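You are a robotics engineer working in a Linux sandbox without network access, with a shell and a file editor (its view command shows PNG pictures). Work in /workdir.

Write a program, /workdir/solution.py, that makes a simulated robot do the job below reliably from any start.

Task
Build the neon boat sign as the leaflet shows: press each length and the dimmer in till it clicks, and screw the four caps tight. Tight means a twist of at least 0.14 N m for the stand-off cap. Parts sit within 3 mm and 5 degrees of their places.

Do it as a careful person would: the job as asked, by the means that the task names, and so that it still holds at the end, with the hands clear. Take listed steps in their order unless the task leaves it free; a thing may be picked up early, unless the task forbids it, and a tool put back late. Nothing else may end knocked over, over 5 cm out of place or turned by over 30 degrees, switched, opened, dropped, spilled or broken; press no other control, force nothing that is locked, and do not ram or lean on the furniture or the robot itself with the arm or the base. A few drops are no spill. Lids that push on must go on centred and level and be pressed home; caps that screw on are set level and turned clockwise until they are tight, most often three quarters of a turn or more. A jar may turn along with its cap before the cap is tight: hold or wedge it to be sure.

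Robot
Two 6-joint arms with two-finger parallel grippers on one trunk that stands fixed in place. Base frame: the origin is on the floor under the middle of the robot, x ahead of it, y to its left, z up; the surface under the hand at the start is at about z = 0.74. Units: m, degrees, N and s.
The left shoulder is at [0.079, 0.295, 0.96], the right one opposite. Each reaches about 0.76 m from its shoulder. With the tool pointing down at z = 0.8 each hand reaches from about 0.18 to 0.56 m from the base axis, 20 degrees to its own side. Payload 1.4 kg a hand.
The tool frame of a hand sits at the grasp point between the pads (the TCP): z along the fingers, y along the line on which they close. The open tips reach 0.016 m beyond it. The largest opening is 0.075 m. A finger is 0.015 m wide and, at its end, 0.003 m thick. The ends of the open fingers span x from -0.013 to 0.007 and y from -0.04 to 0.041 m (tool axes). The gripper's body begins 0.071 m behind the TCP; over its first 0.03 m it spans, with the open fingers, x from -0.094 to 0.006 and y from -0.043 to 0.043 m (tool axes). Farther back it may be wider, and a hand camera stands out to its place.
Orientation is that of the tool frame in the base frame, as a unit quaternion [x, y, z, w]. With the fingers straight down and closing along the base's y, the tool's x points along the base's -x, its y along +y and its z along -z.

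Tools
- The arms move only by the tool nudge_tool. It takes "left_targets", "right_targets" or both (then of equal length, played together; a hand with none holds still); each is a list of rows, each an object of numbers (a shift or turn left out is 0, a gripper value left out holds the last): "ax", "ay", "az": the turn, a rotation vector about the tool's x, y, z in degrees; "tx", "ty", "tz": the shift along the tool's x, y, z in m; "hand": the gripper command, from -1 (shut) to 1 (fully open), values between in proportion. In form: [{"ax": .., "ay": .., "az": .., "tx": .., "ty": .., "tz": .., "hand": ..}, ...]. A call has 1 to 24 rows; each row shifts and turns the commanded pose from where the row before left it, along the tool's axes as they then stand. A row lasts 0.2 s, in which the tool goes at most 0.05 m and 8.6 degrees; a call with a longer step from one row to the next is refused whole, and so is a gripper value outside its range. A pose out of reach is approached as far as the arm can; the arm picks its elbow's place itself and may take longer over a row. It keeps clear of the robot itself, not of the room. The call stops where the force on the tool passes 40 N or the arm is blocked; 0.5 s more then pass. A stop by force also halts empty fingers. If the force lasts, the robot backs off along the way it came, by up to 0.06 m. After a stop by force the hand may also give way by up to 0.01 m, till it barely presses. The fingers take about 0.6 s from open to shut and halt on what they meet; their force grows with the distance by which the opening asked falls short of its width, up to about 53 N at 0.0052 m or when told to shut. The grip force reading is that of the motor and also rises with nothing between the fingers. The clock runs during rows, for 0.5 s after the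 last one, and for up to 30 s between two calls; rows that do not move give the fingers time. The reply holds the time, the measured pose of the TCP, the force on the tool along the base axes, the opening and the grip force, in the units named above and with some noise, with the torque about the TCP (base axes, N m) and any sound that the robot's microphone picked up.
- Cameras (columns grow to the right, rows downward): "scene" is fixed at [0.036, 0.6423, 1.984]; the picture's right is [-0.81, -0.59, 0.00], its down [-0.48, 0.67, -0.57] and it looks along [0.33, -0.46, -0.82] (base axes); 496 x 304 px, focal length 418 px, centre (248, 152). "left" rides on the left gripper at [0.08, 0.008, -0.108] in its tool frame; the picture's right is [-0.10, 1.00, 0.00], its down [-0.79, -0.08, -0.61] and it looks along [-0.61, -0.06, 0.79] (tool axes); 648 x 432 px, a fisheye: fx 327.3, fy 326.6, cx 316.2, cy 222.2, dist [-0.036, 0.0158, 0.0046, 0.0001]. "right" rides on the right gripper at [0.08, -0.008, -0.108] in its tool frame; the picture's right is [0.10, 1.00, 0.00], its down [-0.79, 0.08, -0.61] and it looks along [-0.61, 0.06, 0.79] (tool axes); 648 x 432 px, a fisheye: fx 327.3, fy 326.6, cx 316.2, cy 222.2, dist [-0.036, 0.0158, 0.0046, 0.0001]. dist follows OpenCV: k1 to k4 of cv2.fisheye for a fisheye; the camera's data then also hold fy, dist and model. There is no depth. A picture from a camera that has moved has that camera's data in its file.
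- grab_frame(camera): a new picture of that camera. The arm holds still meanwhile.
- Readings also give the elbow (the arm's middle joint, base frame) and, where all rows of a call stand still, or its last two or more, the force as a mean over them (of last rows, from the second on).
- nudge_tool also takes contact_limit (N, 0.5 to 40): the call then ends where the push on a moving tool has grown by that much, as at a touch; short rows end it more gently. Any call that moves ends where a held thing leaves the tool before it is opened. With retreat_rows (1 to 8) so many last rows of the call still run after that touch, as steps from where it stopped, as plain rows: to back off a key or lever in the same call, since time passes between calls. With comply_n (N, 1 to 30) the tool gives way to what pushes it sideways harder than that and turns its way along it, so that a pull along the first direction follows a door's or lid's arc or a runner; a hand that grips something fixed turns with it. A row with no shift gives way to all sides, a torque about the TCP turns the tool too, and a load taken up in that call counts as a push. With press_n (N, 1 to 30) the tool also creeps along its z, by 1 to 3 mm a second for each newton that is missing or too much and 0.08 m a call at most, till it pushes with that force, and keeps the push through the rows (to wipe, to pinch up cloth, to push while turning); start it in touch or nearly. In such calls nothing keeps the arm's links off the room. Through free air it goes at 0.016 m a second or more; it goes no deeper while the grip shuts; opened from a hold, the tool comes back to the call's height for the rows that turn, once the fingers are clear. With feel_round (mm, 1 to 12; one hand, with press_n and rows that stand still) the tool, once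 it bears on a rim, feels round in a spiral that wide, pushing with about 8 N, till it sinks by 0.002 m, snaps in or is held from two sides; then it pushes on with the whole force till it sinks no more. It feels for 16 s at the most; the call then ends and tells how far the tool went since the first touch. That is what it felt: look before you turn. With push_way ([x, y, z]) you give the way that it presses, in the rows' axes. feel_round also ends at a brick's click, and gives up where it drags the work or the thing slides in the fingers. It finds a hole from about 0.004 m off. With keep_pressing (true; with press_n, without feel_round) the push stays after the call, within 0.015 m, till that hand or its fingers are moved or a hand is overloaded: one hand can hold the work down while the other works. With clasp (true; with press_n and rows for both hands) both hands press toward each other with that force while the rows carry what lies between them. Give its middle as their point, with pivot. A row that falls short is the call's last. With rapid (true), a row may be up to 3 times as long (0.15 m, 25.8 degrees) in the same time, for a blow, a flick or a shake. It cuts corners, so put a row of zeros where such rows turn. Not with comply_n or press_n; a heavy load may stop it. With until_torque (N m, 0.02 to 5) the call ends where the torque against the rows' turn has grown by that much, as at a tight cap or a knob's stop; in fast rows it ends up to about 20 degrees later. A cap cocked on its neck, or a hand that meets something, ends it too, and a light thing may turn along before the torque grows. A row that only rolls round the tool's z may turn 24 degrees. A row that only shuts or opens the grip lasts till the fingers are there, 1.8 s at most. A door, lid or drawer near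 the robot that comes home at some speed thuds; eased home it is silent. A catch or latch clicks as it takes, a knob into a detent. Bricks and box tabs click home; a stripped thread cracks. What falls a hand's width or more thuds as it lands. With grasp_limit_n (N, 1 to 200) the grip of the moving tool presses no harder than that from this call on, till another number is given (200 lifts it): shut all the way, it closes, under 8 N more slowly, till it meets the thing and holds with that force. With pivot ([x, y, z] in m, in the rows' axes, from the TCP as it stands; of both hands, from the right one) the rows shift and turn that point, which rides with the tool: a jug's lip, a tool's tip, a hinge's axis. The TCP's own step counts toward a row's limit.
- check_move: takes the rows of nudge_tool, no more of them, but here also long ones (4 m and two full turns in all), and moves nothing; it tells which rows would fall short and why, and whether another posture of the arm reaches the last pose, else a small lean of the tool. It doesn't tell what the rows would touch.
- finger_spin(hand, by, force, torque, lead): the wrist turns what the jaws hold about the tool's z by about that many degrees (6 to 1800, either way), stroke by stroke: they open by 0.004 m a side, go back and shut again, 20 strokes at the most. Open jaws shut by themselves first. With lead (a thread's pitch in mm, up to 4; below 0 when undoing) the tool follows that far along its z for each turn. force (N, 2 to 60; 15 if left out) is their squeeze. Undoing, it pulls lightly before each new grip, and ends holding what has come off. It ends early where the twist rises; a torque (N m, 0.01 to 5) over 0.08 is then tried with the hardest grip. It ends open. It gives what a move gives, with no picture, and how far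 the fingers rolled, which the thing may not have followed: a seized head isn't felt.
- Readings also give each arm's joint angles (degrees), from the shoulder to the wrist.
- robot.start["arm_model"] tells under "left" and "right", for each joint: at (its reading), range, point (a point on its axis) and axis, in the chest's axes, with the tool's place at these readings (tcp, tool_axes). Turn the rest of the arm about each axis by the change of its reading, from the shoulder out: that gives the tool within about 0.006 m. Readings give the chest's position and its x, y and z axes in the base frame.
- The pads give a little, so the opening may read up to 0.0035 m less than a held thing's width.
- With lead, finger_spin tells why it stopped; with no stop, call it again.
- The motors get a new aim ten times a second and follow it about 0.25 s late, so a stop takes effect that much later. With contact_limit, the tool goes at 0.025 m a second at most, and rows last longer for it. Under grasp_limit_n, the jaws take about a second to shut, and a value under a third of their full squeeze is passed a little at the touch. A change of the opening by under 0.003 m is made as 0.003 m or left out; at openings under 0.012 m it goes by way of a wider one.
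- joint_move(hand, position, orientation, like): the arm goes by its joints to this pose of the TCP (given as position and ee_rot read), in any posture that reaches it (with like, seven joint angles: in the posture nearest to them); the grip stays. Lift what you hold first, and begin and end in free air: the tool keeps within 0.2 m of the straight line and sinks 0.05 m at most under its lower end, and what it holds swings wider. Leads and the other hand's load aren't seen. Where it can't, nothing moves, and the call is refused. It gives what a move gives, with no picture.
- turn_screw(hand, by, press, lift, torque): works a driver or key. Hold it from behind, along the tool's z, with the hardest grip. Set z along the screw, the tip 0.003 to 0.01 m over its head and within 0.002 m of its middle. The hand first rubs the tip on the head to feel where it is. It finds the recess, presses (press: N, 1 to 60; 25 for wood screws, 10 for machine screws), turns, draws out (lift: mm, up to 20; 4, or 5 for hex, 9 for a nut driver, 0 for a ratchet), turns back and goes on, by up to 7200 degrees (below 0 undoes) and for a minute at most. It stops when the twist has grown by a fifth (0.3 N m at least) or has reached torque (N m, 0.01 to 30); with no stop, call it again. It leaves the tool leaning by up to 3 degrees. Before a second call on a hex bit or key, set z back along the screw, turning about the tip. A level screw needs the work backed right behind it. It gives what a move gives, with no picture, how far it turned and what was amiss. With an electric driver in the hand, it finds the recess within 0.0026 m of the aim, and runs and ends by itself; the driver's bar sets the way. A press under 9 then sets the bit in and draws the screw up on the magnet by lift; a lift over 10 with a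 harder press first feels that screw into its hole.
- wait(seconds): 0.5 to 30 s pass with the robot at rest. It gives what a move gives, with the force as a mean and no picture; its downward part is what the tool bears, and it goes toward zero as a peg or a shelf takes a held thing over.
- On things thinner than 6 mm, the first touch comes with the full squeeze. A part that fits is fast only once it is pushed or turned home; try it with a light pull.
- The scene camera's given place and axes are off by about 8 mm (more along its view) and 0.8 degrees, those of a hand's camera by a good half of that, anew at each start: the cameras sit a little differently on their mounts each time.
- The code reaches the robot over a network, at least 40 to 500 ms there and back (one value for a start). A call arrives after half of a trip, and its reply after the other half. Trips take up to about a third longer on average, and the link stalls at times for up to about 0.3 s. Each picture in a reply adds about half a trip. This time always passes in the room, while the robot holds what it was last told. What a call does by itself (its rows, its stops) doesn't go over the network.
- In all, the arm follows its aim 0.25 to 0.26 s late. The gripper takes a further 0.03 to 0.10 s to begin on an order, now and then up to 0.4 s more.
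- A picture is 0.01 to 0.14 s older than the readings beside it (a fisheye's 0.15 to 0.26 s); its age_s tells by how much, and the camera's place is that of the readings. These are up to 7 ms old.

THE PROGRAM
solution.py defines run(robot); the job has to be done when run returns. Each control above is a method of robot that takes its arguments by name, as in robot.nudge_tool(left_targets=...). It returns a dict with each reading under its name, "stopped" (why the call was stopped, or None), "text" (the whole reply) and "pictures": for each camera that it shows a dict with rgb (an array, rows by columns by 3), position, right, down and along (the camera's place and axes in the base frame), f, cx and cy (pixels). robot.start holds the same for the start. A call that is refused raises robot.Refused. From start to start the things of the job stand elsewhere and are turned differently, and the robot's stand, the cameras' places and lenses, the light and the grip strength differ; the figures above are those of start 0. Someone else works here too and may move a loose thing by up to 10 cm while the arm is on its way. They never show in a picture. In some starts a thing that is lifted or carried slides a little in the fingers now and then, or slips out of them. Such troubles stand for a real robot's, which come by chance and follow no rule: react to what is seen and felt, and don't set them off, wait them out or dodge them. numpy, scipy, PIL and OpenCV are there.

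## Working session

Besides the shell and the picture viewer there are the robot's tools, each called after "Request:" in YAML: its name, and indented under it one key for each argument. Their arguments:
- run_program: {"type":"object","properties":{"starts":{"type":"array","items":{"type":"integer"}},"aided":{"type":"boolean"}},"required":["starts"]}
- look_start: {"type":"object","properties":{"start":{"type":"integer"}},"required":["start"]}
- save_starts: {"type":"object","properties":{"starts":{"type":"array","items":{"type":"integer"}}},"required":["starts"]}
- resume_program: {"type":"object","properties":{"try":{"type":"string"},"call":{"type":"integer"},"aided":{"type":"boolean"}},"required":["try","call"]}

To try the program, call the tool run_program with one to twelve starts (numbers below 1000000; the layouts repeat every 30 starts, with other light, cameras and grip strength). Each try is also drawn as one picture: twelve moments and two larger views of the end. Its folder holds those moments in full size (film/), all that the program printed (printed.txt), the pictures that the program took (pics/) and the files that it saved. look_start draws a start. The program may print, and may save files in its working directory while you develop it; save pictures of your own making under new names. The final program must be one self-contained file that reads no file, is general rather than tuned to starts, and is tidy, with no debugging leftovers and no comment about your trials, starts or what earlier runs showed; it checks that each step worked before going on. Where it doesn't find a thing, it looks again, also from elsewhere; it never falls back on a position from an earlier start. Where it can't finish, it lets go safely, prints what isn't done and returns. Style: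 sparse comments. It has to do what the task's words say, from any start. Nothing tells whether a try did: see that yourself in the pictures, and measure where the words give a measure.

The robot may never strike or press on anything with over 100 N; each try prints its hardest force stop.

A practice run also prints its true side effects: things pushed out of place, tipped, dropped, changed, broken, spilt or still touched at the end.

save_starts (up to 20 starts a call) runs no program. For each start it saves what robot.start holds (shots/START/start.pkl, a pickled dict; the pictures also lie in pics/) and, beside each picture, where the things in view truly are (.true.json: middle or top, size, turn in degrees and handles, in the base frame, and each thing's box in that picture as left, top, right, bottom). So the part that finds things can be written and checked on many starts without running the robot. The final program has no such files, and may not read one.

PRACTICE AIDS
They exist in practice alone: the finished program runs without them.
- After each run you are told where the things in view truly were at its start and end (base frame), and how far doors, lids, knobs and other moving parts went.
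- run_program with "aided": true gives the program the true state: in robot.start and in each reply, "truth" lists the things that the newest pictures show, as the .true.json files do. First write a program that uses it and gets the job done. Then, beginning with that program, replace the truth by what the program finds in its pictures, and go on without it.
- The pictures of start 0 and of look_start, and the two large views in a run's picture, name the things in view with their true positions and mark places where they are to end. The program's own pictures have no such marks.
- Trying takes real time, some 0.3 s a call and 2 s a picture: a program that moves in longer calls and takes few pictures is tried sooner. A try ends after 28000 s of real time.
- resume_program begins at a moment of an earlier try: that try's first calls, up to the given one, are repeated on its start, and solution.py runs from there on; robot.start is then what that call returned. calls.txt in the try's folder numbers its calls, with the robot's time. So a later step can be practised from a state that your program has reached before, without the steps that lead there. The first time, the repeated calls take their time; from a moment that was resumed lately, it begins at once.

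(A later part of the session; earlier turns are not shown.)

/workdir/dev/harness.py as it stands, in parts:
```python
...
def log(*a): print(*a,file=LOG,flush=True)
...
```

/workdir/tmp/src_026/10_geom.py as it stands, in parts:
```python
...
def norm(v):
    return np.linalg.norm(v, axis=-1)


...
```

```bash
cd /workdir; cat > tmp/pf.py <<'E'
import re,glob,numpy as np
rows=[]
for f in sorted(glob.glob('runs/026_start*/log.txt')):
    for l in open(f):
        m=re.match(r'\s+push (\d+) of (\d+) slant \[(.*?)\] F \[(.*?)\] lead \[(.*?)\] w (\S+) (\w+)',l)
        if m: rows.append((min(int(m[1]),int(m[2])),np.linalg.norm([float(x) for x in m[4].split()]),m[7]=='True'))
r=np.array(rows)
for lo,hi in((10,16),(16,24),(24,32),(32,38),(38,45)):
    k=(r[:,0]>=lo)&(r[:,0]<hi);print(lo,hi,k.sum(),'clicked',int(r[k,2].sum()),'ratio',np.percentile(r[k,1]/r[k,0],[5,50,95]).round(2),'read',np.percentile(r[k,1],[5,50,95,100]).round(1))
E
python3 tmp/pf.py; grep -h "#[0-9]* nudge_tool" runs/026_start*/log.txt | sed 's/#[0-9]* //; s/[0-9.]\+/N/g' | sort | uniq -c | sort -rn | cut -c1-220 | head; sed -n '/^def covered/,/^def fit_board/p; /^def top_view/,/^def tint/p; /^def match_blob/,$p; /^class Thing/,/^def is_raised/p' src/30_vision.py; sed -n 1,10p src/30_vision.py; sed -n 30,72p src/30_vision.py
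```

```text
10 16 160 clicked 17 ratio [0.64 0.83 1.06] read [ 8.9 11.6 14.8 17.4]
16 24 130 clicked 54 ratio [0.79 0.9  1.  ] read [17.1 19.8 22.1 25. ]
24 32 83 clicked 48 ratio [0.81 0.93 1.03] read [24.3 27.7 30.5 31.5]
32 38 24 clicked 1 ratio [0.86 0.94 1.01] read [31.5 34.1 35.9 37.2]
38 45 3 clicked 1 ratio [0.85 0.9  0.95] read [36.4 36.5 37.8 38. ]
    122   nudge_tool: heard: snap
     43   nudge_tool: stopped in row N (right hand): the torque grew by the amount asked; the commanded pose is now the measured one
     13   nudge_tool: stopped in row N (left hand): the torque grew by the amount asked; the commanded pose is now the measured one
      7   nudge_tool: stopped in row N (left hand): the arm was blocked; the commanded pose is now the measured one
      7   nudge_tool: stopped in row N (left hand): the arm was blocked (hand on something outside); the commanded pose is now the measured one
      6   nudge_tool: stopped in row N (right hand): the arm was blocked (hand on something outside); the commanded pose is now the measured one
      3   nudge_tool: stopped in row N (right hand): the arm was blocked; the commanded pose is now the measured one
      3   nudge_tool: heard: pop
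      1   nudge_tool: stopped in row N (right hand): the force on the tool passed its limit at N N (the readings are from after the stop); the commanded pose is now the measured one
      1   nudge_tool: stopped in row N (left hand): the force on the tool passed its limit at N N (the readings are from after the stop); the commanded pose is now the measured one
def covered(picture, solids):
    """The picture's clear pixels, less those behind the given (pose, shape) pairs."""
    clear = picture.clear.astype(np.uint8)
    for frame, shape in solids:
        rings = picture.pixels(frame, shape.rings).astype(np.int32)
        for pair in zip(rings, rings[1:]):
            cv2.fillConvexPoly(clear, cv2.convexHull(np.concatenate(pair)), 0)
    return cv2.erode(clear, disc(2)).astype(np.float32)


def fit_board(picture, places, guess, spreads, reaches, held=(), start=None):
class Thing:
    """A loose part: from how far away it was seen, and the places that it has been found not to fit."""

    def __init__(self, shape, frame, distance=0.6, misfits=()):
        self.shape, self.pose, self.distance = shape, settled(frame), distance
        self.foot_known, self.misfits = False, list(misfits)


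def is_raised(frame):
def top_view(picture, height):
    """Where the cells of the table top lie in the picture, and which of them it shows well."""
    points = apply(shifted(TABLE, height * UP), plane_points(TABLE_HALF, CELL))
    at = picture.pixels(np.eye(4), points)
    rays = picture.camera[:3, 3] - points
    distance = norm(rays)
    return at, sample(picture.clear, at) * (distance < 0.6) * (rays[..., 2] > 0.4 * distance)


def tint(shape):
def match_blob(picture, kinds, image, cells, level):
    """Explains a blob, or a piece of it, by the kind of part that fits best."""
    matches = []
    for shape in kinds:
        yaws, anchors, points, weights = pattern(shape)
        scores, at = best_match(image, cells[::1 + len(cells) // 150], points, weights)
        best = scores.argmax()
        if scores[best] > 0.55 * abs(weights).sum():
            x, y = TABLE[:2, 3] + at[best] * CELL - TABLE_HALF - anchors[best]
            matches.append((scores[best], shape, flat_pose(x, y, level, yaws[best])))
    for _, shape, guess in sorted(matches, key=lambda m: -m[0])[:2]:
        shape, fit = likeliest(fit_resting(picture, shape, guess))
        if abs(fit.pose[2, 3] - level) < (0.016 if is_raised(guess) else 0.009) and is_whole(picture, shape, fit.pose):
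            return Thing(shape, fit.pose, norm(fit.pose[:3, 3] - picture.camera[:3, 3]))
    return None


def is_whole(picture, shape, frame):
    """Whether the part's outline shows all round; on the open table, at both its ends too."""
    _, _, offset, _, found, _, _ = shape_edges(picture, frame, shape, 3)
    good, end = found & (abs(offset) < 1.5), outline_in(picture, frame, shape)[2]
    if is_raised(frame):
        return good.mean() > 0.6
    return good.mean() > (0.87 if shape.name == 'cap' else 0.7) and all(good[end == e].sum() >= 0.55 * (end == e).sum() for e in (1, 2))


def coverage(picture, shape, frame):
    """Along a part at this pose: how many points the picture shows, and how many of them in the part's colour."""
    points = shape.rings[-1] * (0.6, 0.6, 1) if shape.name == 'cap' else shape.line + 0.013 * UP
    at = picture.pixels(frame, points[None])
    clear = sample(picture.clear, at) > 0.9
    return np.array([clear.sum(), (sample(picture.mask(tint(shape)), at)[clear] > 0.5).sum()])
# ---------------------------------------------------------------- pictures

TABLE_RGB = np.array([76.0, 130.0, 102.0])
COLOURS = {  # hue from, to; saturation from, to; least brightness
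    'table': (136, 168, 0.27, 0.54, 35), 'red': (-14, 15, 0.48, 1, 65), 'orange': (16, 41, 0.55, 1, 115),
    'yellow': (43, 72, 0.42, 1, 100), 'green': (105, 141, 0.54, 1, 65), 'blue': (196, 225, 0.58, 1, 85),
    'purple': (255, 298, 0.35, 1, 75), 'pink': (310, 348, 0.22, 0.75, 100), 'white': (0, 360, 0, 0.22, 135),
    'grey': (0, 360, 0, 0.2, 72), 'floor': (195, 235, 0.25, 0.7, 45)}


class Picture:
    def __init__(self, shot, gain, mount, opening):
        self.focal, self.centre = np.array([shot['f'], shot['fy']]), np.array([shot['cx'], shot['cy']])
        self.dist, self.opening, self.masks = shot['dist'], opening, {}
        self.rgb = cv2.GaussianBlur(shot['rgb'].astype(np.float32), (0, 0), 0.7) * gain.astype(np.float32)
        self.hsv = cv2.cvtColor(self.rgb, cv2.COLOR_RGB2HSV)
        self.camera = self.tool = None
        self.set_mount(mount)

    def set_mount(self, mount):
        self.mount = mount
        clear = np.zeros(self.rgb.shape[:2], np.uint8)
        cv2.circle(clear, tuple(int(c) for c in self.centre), int(1.07 * self.focal[0]), 1, -1)
        slides = grid((0.008, -0.05), np.linspace(-0.062, 0.062, 5), (-0.052, -0.09))
        solids = [slides] + [finger(FINGER_RINGS[i:i + 2].reshape(-1, 3), side, self.opening)
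                             for side in (1, -1) for i in range(3)]
        for solid in solids:
            cv2.fillConvexPoly(clear, cv2.convexHull(self.project(apply(inv(mount), solid)).astype(np.int32)), 0)
        self.clear = cv2.erode(clear, disc(4), borderValue=0).astype(np.float32)

    def place(self, tool):
        self.tool, self.camera = tool, tool @ self.mount

    def project(self, points):
        off = np.maximum(norm(points[..., :2]), 1e-9)
        angle = np.minimum(np.arctan2(off, points[..., 2]), 1.5)
        bent = angle * np.polyval([*self.dist[::-1], 1], angle ** 2)
        return points[..., :2] * (bent / off)[..., None] * self.focal + self.centre

    def mask(self, colour, shade=0.0):
        """One where the picture has this colour, and the given value where it has it in shade."""
        hue, saturation, value = np.moveaxis(self.hsv, -1, 0)
        if colour == 'steel':  # it takes on the light and the colours around it
            return np.float32(((0.35 - saturation) / 0.15).clip(0, 1) * np.minimum((value - 35) / 70, (235 - value) / 45).clip(0, 1))
        if (colour, shade) not in self.masks:
            low, high, pale, strong, dim = COLOURS[colour]
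            tinted = ((hue - low) % 360 <= high - low) & (saturation >= pale) & (saturation <= strong)
            self.masks[colour, shade] = np.float32(tinted * np.maximum(value >= dim, shade * (value >= 0.56 * dim)))
        return self.masks[colour, shade]

    def pixels(self, frame, points):
        return self.project(apply(inv(self.camera) @ frame, points))
```

```bash
cd /workdir; cat dev/mock.py; cat tmp/tb.py; python3 tmp/tb.py runs/026_start1 2>&1 | tail -30
```

```text
# crude stand-in for the robot: play-operator joints, flat-shaded pictures, height-only contact.  usage: mock.py START [troubles]
import os,sys,time as _t
exec(open('/workdir/dev/plantest.py').read().split("if __name__")[0])
RGB=dict(red=(200,40,40),orange=(240,140,30),yellow=(235,220,60),green=(40,200,60),blue=(30,110,230),purple=(140,60,200),pink=(240,130,190),white=(230,230,230),grey=(130,130,132),steel=(150,150,152))
class Mock:
    class Refused(Exception): pass
    def __init__(s,start,trouble=0):
        s.start=pickle.load(open(f'/workdir/shots/{start%40}/start.pkl','rb'));s.t=0;s.rng=np.random.default_rng(start);s.trouble=trouble
        b,_=setup(start%40);s.board=b.board;s.things=b.things;s.places=b.places
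        s.q={h:read_joints(h,s.start) for h in SIDE};s.aim={h:v.copy() for h,v in s.q.items()};s.w={h:.075 for h in SIDE};s.F={h:np.zeros(3) for h in SIDE}
        s.err={h:ERROR_MEAN+ERROR_SPREAD*s.rng.normal(size=18)*.6 for h in SIDE};s.held={};s.text='';s.fixed=[];s.rays={};s.stopped=None;s.turned={}
        s.tex=np.full((1080,1440,3),45,np.uint8)
        for p in s.places[:14]: cv2.polylines(s.tex,[np.int32((apply(p.seat,p.shape.line)[:,:2]+BOARD_HALF)*4000*16)],False,(150,150,150),11,cv2.LINE_AA,4)
    def tool(s,h,q=None):
        q=s.q[h] if q is None else q;return true_tool(h,s.err[h],q+sag(h,q))
    def reply(s):
        r=dict(time_s=s.t,stopped=s.stopped,text=s.text,pictures={});s.text='';s.stopped=None
        for h,q in s.q.items():
            q=q+BACKLASH*np.clip(s.aim[h]-q,-1,1);side=SIDE[h];r[h+'_joint angles']=[-side*q[0],q[1],0,q[2]+90,q[3],side*q[4]+90,-side*q[5]]
            r[h+'_position']=forward(h,q)[:3,3];r[h+'_width']=s.w[h];r[h+'_ft_force']=s.F[h];r[h+'_moment']=[0,0,0];r[h+'_grip_force']=0
        return r
    def seat_of(s,t,frame):
        for p in s.places:
            if p.shape is t.shape:
                for a in p.shape.turns if t.shape.name!='cap' else [yaw_of(inv(s.board@p.seat)@frame)]:
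                    f=s.board@p.seat@pose(turn(2,a))
                    if norm((apply(frame,t.shape.line)-apply(f,t.shape.line))[:,:2]).max()<.0028: return f
    def floor(s,pts): return np.where((abs(apply(inv(s.board),pts)[:,:2])-BOARD_HALF).max(1)<0,BOARD_Z,TABLE_Z)
    def gap(s,h,q):
        T=s.tool(h,q);pts=apply(T,fingers(s.w[h])[::3]);g=(pts[:,2]-s.floor(pts)).min();s.on=None
        for t in s.things:
            if t is s.held.get(h,[0])[0]:
                f=T@s.held[h][1];pts=apply(f,t.shape.points[::3]);fl=s.floor(pts);seat=s.seat_of(t,f)
                if fl.max()>.75 and seat is not None: e=apply(f,t.shape.line)[:,2].mean()-BOARD_Z-.003
                else: e=(pts[:,2]-fl-.0085*(fl>.75)).min()
                if e<g: g=e;s.on=(t,seat)
            elif h not in s.held and t.pose[2,3]>.76:
                tip=apply(T,(0,s.w[h]/2+.001,.016))
                if norm((apply(t.pose,t.shape.line)-tip)[:,:2]).min()<.004: g=tip[2]-t.pose[2,3]-.015;s.on=(t,s.seat_of(t,t.pose))
        return g
    def go(s,h,aim):
        assert np.isfinite(aim).all(),'row out of reach'
        lag=(aim+s.aim[h])/2;s.aim[h]=aim;b=np.array([.5,.1+.15*abs(weight_torque(h,s.q[h])[1]),1.15,1.15,1.1,.85])+s.rng.normal(size=6)*.05;q=np.clip(s.q[h],lag-BIAS-b,lag-BIAS+b);s.F[h]=np.zeros(3)
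        if not getattr(s,'free',0) and s.tool(h,q)[2,3]<.9 and s.gap(h,q)<-1e-5 and s.gap(h,q)<s.gap(h,s.q[h]):
            J=jacobian(h,s.q[h])[:3];tau=(s.q[h]-q)*STIFFNESS;s.F[h]=np.linalg.lstsq(J.T,tau,rcond=None)[0];F=s.F[h];lo,hi=s.q[h],q
            for _ in range(6):
                mid=(lo+hi)/2
                if s.gap(h,mid)<0: hi=mid
                else: lo=mid
            q=lo;s.gap(h,hi)
            if s.on and s.on[1] is not None and F[2]>20 and s.on[0] not in s.fixed and s.on[0].shape.name!='cap': s.fixed.append(s.on[0]);s.text+='heard: snap'
        s.q[h]=q
        if h in s.held:
            t=s.held[h][0];t.pose=s.tool(h)@s.held[h][1]
            if t.pose[2,3]>.8 and s.rng.random()<.004*s.trouble: print('  [slips out]',t.shape.name,s.t);s.drop(h);s.w[h]=0
            elif t.pose[2,3]>.8 and s.rng.random()<.01*s.trouble: print('  [slides]',t.shape.name,s.t);s.held[h]=(t,twist(np.array([.003,0,.002,0,.1,0])*s.rng.normal(size=6))@s.held[h][1])
    def drop(s,h):
        t=s.held.pop(h)[0];seat=s.seat_of(t,t.pose)
        if seat is not None and t.pose[2,3]<BOARD_Z+.011: t.pose=seat;return
        f=t.pose@(np.eye(4) if t.shape is t.shape.upright else pose(turn(0,90),(0,.0075,.006)));up=t.shape.upright;z=s.floor(f[None,:3,3])[0];z+=.0085*(z>.75)
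        if f[2,2]>.75 or not up.on_side: t.shape=up;t.pose=flat_pose(*f[:2,3],z,yaw_of(f))
        else: t.shape=up.on_side;t.pose=flat_pose(*apply(f,(0,0,.0075))[:2],z,yaw_of(f)+180*(f[2,1]<0))
    def hand(s,h,v):
        w=.0375*(v+1)
        if h in s.held:
            if w>s.held[h][0].shape.width: s.drop(h);s.w[h]=w
            return
        T=s.tool(h)
        for t in s.things:
            if s.w[h]<.015<w and t.shape is not t.shape.upright:
                tips=apply(inv(t.pose)@T,[(0,y,.016) for y in(-.0065,.0065)]);tip=tips[tips[:,1].argmax()]
                if abs(tip[0])<t.shape.line[-1,0]+.005 and -.003<tip[1]<.009 and tip[2]<.014: t.shape=t.shape.upright;t.pose=t.pose@pose(None,(0,.0135,0))
            p=apply(inv(T)@t.pose,t.shape.line+.007*UP);near=(abs(p[:,0])<.012)&(abs(p[:,1])<s.w[h]/2-t.shape.width/2+.002)&(p[:,2]<.0225)&(p[:,2]>-.005)
            if w<t.shape.width and near.any() and t not in s.fixed:
                s.held[h]=(t,shifted(inv(T)@t.pose,(0,-p[near,1].mean(),0)));s.w[h]=t.shape.width-.0003;return
        s.w[h]=w
    def nudge_tool(s,**k):
        for h in SIDE:
            rows=k.get(h+'_targets',[]);assert len(rows)<=24
            for r in rows:
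                x=np.r_[[r.get(a,0) for a in('tx','ty','tz')],np.radians([r.get(a,0) for a in('ax','ay','az')])];assert np.isfinite(x).all() and norm(x[:3])<.05
                if 'hand' in r: s.hand(h,r['hand'])
                s.free='until_torque' in k or any(v[0].shape.name=='cap' and id(v[0]) in s.turned for v in s.held.values())
                s.go(h,inverse(h,forward(h,s.aim[h])@twist(x)));s.t+=.2
                if 'until_torque' in k and h in s.held:
                    i=id(s.held[h][0]);s.turned[i]=s.turned.get(i,0)+np.degrees(norm(x[3:]))
                    if s.turned[i]>970: s.stopped='the torque grew by the amount asked';s.aim[h]=s.q[h].copy();break
            if rows: s.go(h,s.aim[h])
            for t in s.things:
                if s.trouble and t.pose[2,3]<.745 and not s.held and norm(t.pose[:3,3]-s.tool(h)[:3,3])<.12 and s.rng.random()<.02*s.trouble:
                    f=shifted(t.pose,np.r_[s.rng.uniform(-.07,.07,2),0]);L=apply(f,t.shape.line)
                    if s.floor(apply(f,t.shape.points*(1.3,2,1))).max()<.75 and all(o is t or norm(apply(o.pose,o.shape.line)[:,None]-L).min()>.03 for o in s.things): t.pose=f;print('  [moved]',t.shape.name,s.t)
        s.t+=.8;return s.reply()
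    def joint_move(s,hand,position,orientation,like=None):
        s.aim[hand]=inverse(hand,pose(Rotation.from_quat(orientation).as_matrix(),position));s.go(hand,s.aim[hand]);s.t+=2;return s.reply()
    def grab_frame(s,camera):
        shot=dict(s.start['pictures'][camera]);P=Picture(shot,np.ones(3),MOUNT[camera],0);P.place(s.tool(camera))
        if camera not in s.rays:
            d=(grid(np.arange(432),np.arange(648))[:,::-1]-P.centre)/P.focal;r=norm(d);a=np.linspace(0,1.5,500);a=np.interp(r,a*np.polyval([*P.dist[::-1],1],a*a),a)
            s.rays[camera]=np.float32(np.c_[d*(np.sin(a)/np.maximum(r,1e-9))[:,None],np.cos(a)]).reshape(432,648,3)
        M=inv(s.board)@P.camera;R=s.rays[camera]@np.float32(M[:3,:3].T);k=M[2,3]/np.maximum(-R[...,2],1e-3);at=(M[:2,3]+R[...,:2]*k[...,None]+BOARD_HALF)*4000
        im=cv2.remap(s.tex,*np.float32(at).transpose(2,0,1),cv2.INTER_LINEAR,borderValue=tuple(TABLE_RGB));im=cv2.resize(im,None,fx=2,fy=2)
        def fill(px,c):
            if abs(px).max()<1e4: cv2.fillConvexPoly(im,cv2.convexHull(np.int32((px*2+.5)*16)),c,8,4)
        for t in sorted(s.things,key=lambda t:t.pose[2,3]):
            if apply(inv(P.camera),t.pose[:3,3])[2]>.02:
                r=P.pixels(t.pose,t.shape.rings)
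                for pair in zip(r,r[1:]): fill(np.concatenate(pair),(115,118,116) if t.shape.name=='cap' else RGB[t.shape.colour])
                if t.shape.name=='cap': fill(r[-1],RGB['steel'])
        for c,side in zip(FINGER_CORNERS,(SIDE[camera],-SIDE[camera])):
            c=finger(np.r_[c,[(-.05,.01,-.06)]],side,s.w[camera])
            for idx in ([0,1,2,5,4],[2,3,6,5]): fill(P.pixels(P.tool,c[idx]),(25,25,28))
        shot['rgb']=cv2.resize(im,None,fx=.5,fy=.5,interpolation=cv2.INTER_AREA);s.t+=.4;s.n=getattr(s,'n',0)+1
        if os.environ.get('PICS'): cv2.imwrite('mock%03d.png'%(s.n-1),shot['rgb'][...,::-1])
        r=s.reply();r['pictures']={camera:shot};return r
if __name__=='__main__':
    os.makedirs('/workdir/tmp/m'+sys.argv[1],exist_ok=True);os.chdir('/workdir/tmp/m'+sys.argv[1]);m=Mock(int(sys.argv[1]),float(sys.argv[2]) if sys.argv[2:] else 0)
    import types;sol=types.ModuleType('sol');sys.modules['sol']=sol;exec(compile(open('/workdir/solution.py').read(),'/workdir/solution.py','exec'),sol.__dict__)
    t0=_t.time();sol.run(m);print('t %.0f cpu %.0f fixed %d'%(m.t,_t.time()-t0,len(m.fixed)))
exec(open('/workdir/dev/an.py').read())
import collections
for d in sys.argv[1:]:
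    shots,calls=load_run(d);T=collections.Counter();N=collections.Counter();last=0
    for n,name,k,r in calls:
        t=r.get('time_s',last);dt=t-last;last=t
        if name=='nudge_tool':
            rows=k.get('left_targets') or k.get('right_targets')
            kind='grip' if 'grasp_limit_n' in k else 'stroke' if 'until_torque' in k else 'rows%d'%(len(rows)//5*5)
            T[kind+' nominal']+=len(rows)*.2+.5
        else: kind=name
        T[kind]+=dt;N[kind]+=1
    print(d,' '.join('%s:%dx=%.0f(%.0f)'%(k,N[k],T[k],T[k+' nominal']) for k in sorted(N)))
Traceback (most recent call last):
  File "/workdir/tmp/tb.py", line 4, in <module>
    shots,calls=load_run(d);T=collections.Counter();N=collections.Counter();last=0
                ~~~~~~~~^^^
  File "<string>", line 5, in load_run
FileNotFoundError: [Errno 2] No such file or directory: '/workdir/runs/runs/026_start1/calls.pkl'
```

```bash
cd /workdir; grep -n -B7 -A4 "heard: pop" runs/026_start*/log.txt | cut -c1-230; grep -n -B3 -A5 "passed its limit" runs/026_start*/log.txt | cut -c1-230; python3 tmp/tb.py 026_start1 026_start28
```

```text
runs/026_start11/log.txt-523-  off [ 1.23  1.19  1.15  1.13 -0.76 -1.28 -0.86 -1.18  1.6   3.61  1.94  3.17] F [-2.2 -1.3  3.8] [([0.55, -0.456, 0.748], 79.0, 0), ([0.599, -0.103, 0.778], -93.0, 3)]
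runs/026_start11/log.txt-524-    push 14 of 16 slant [0. 0.] F [ 5.5  1.7 13.6] lead [-0.15  5.42  2.89  6.92 -1.31  0.76] w 11.1 False
runs/026_start11/log.txt-525-    push 22 of 23 slant [0.1  0.05] F [ 0.8 -2.2 19.9] lead [ 0.1   8.3   4.34  7.41 -1.81  0.58] w 11.1 False
runs/026_start11/log.txt-526-    push 30 of 29 slant [0.35 0.2 ] F [-6.  -4.4 26.7] lead [ 1.03  9.79  4.29 -1.2  -1.14 -0.96] w 11.1 False
runs/026_start11/log.txt-527-    push 30 of 29 slant [0.35 0.2 ] F [-9.2 -6.1 26.5] lead [ 1.19  9.87  3.98 -2.22 -0.03 -1.02] w 11.1 False
runs/026_start11/log.txt-528-  #724 joint_move: heard: snap
runs/026_start11/log.txt-529-  PRESSED gull True short 4.8
runs/026_start11/log.txt:530:  #725 nudge_tool: heard: pop
runs/026_start11/log.txt-531-  end 1492.5
runs/026_start11/log.txt-532-checkpoint c727 call 727 t 1492.5
runs/026_start11/log.txt-533-MOVE gull right cost 6.5 carry [ 0.56 -0.46] from [ 0.55 -0.46  0.74] to [0.05 0.1 ] hold [20.85  5.47 19.4 ] tilt 12 t 1492.5 call 727
runs/026_start11/log.txt-534-  ways [1.6]
--
runs/026_start22/log.txt-318-TROUBLE something is in the way of the pennant 
runs/026_start22/log.txt-319-  ADRIFT [ 1.65 -1.9  -1.82 -0.5   2.9  -8.06]
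runs/026_start22/log.txt-320-  hold 203 w 12.9 6 0.40 0.29 doubt 159 183 [ 0.01 -1.36  0.51  0.21  0.26  4.01]
runs/026_start22/log.txt-321-  put miss [-27.78  -2.86 -29.26   0.34   4.66  -9.86] F [ 2.   7.2 23.2]
runs/026_start22/log.txt-322-  ADRIFT [-2.83 -1.08 -0.94 -1.96 -0.57 -4.31]
runs/026_start22/log.txt-323-  hold 204 w 12.3 3 0.23 0.38 doubt 158 170 [-0.54 -0.53 -0.21 -0.16 -0.04  1.3 ]
runs/026_start22/log.txt-324-  put miss [ -4.02  26.27 -23.36   4.49   1.79  -0.69] F [-8.7 -4.  15.9]
runs/026_start22/log.txt:325:  #581 nudge_tool: heard: pop
runs/026_start22/log.txt-326-  hold 205 w 11.2 5 0.42 0.50 doubt 117 156 [-0.   -0.29  0.2   0.25  0.1   0.9 ]
runs/026_start22/log.txt-327-  put miss [ -7.2    7.7  -30.93   0.2    2.65  -0.46] F [-3.   2.4 17.3]
runs/026_start22/log.txt-328-  search 206 [0.74 0.15] [('pennant', array([0.74, 0.15, 0.74]))] [([0.739, 0.147, 0.746], -131.0, 90)]
runs/026_start22/log.txt-329-  search 207 [0.74 0.15] [('pennant', array([0.74, 0.15, 0.74]))] [([0.739, 0.147, 0.746], -131.0, 90)]
--
runs/026_start5/log.txt-147-  hold 69 w 10.9 30 0.97 0.97 doubt 21 20 [ 0.08 -0.01  0.06  0.06  0.48 -0.08]
runs/026_start5/log.txt-148-  board 69 217 0.70 [ 0.27  0.03  0.58 -0.1  -0.03 -0.11] sd [0.1  0.08 0.1 ]
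runs/026_start5/log.txt-149-  off [ 2.04  2.04  2.04  2.04 -0.89 -1.21 -0.95 -1.16  6.11  5.86  6.07  5.9 ] F [-7.   5.4  4.9] [([0.432, -0.022, 0.78], 6.0, 5)]
runs/026_start5/log.txt-150-    push 14 of 29 slant [0. 0.] F [-1.4 -0.2 10.5] lead [ 0.21  4.77  2.65  3.27 -0.03  0.27] w 10.9 False
runs/026_start5/log.txt-151-  #222 nudge_tool: heard: snap
runs/026_start5/log.txt-152-    push 22 of 29 slant [0. 0.] F [ 0.7 -1.1 17.4] lead [-0.01  7.12  4.    5.72 -0.07  0.48] w 11.2 True
runs/026_start5/log.txt-153-  PRESSED deck line True short 0.0
runs/026_start5/log.txt:154:  #224 nudge_tool: heard: pop
runs/026_start5/log.txt-155-  #225 nudge_tool: heard: snap
runs/026_start5/log.txt-156-  end 498.1
runs/026_start5/log.txt-157-checkpoint c226 call 226 t 498.1
runs/026_start5/log.txt-158-MOVE mast left cost 1.5 seat None from [0.32 0.28 0.74] to [-0.06  0.05] hold [ 5.5  -0.   19.19] tilt 33 t 498.1 call 226
runs/026_start5/log.txt-334-    push 22 of 22 slant [0.1 0.1] F [ 3.5  0.3 17.3] lead [0.56 4.63 3.06 8.26 2.34 0.45] w 10.9 False
runs/026_start5/log.txt-335-    push 30 of 32 slant [0.2  0.05] F [-1.1 -0.5 23.4] lead [-0.05  6.    3.37  8.03  0.85  0.1 ] w 10.9 False
runs/026_start5/log.txt-336-    push 37 of 39 slant [0.2  0.15] F [-4.5 -2.9 30.6] lead [0.7  7.75 4.06 7.57 4.12 0.88] w 10.9 False
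runs/026_start5/log.txt:337:  #478 nudge_tool: stopped in row 2 (right hand): the force on the tool passed its limit at 40 N (the readings are from after the stop); the commanded pose is now the measured one
runs/026_start5/log.txt-338-  PRESSED pennant False short 0.0
runs/026_start5/log.txt-339-  hold 152 w 10.9 11 0.61 0.75 doubt 110 67 [ 0.1   0.17  0.17  0.09  0.13 -0.23]
runs/026_start5/log.txt-340-  SLID [ 0.01  0.1   2.37  0.6   8.74 -0.01]
runs/026_start5/log.txt-341-  board 152 244 0.83 [-0.01  0.24 -0.12 -0.06 -0.18 -0.02] sd [0.28 0.14 0.23]
runs/026_start5/log.txt-342-  off [ 1.06  1.62  1.34 -0.35 -0.02 -0.18  4.99 -1.34  1.82] F [-1.5  0.4  2.9] [([0.411, -0.179, 0.776], -175.0, 178)]
--
runs/026_start8/log.txt-899-  spot 395 long gleam 51 1.00 sd 0.7 [ 0.59  1.85 -2.47  0.02  0.04  0.53]
runs/026_start8/log.txt-900-  close 40 1.00 [ 0.8  -1.06  0.55  0.04  0.05 -0.42] open 0.013 z -1.9
runs/026_start8/log.txt-901-  touch miss [1.23 3.35 0.83] F [-7.5 -0.1 10.5]
runs/026_start8/log.txt:902:  #1388 nudge_tool: stopped in row 3 (left hand): the force on the tool passed its limit at 40 N (the readings are from after the stop); the commanded pose is now the measured one
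runs/026_start8/log.txt:903:TROUBLE stopped in row 3 (left hand): the force on the tool passed its limit at 40 N (the readings are from after the stop); the commanded pose is now the measured one 
runs/026_start8/log.txt-904-MOVE long gleam left cost 1.1 seat None from [0.48 0.31 0.74] to [ 0.11 -0.05] hold [-5.5   0.   19.19] tilt 33 t 2644.4 call 1392
runs/026_start8/log.txt-905-  ways [2.7, 29.0, 25.7]
runs/026_start8/log.txt-906-  spot 397 long gleam 51 1.00 sd 1.8 [ -2.48 -10.17   0.73   0.    -0.02  -1.44]
runs/026_start8/log.txt-907-  close 51 1.00 [ 0.49  0.07  0.18  0.01  0.01 -0.02] open 0.033 z 0.9
runs/026_start8/log.txt-908-  grip miss [-0.57  0.11 -0.04 -0.83  0.19 -0.22]
026_start1 grab_frame:298x=0(0) grip:73x=136(51) joint_move:29x=34(0) rows0:417x=830(453) rows10:43x=208(127) rows15:52x=294(194) rows20:46x=288(235) rows5:234x=630(389) stroke:56x=300(214)
026_start28 grab_frame:262x=0(0) grip:62x=117(43) joint_move:30x=43(0) rows0:388x=849(418) rows10:28x=134(80) rows15:37x=218(144) rows20:58x=392(300) rows5:235x=685(396) stroke:45x=269(200)
```

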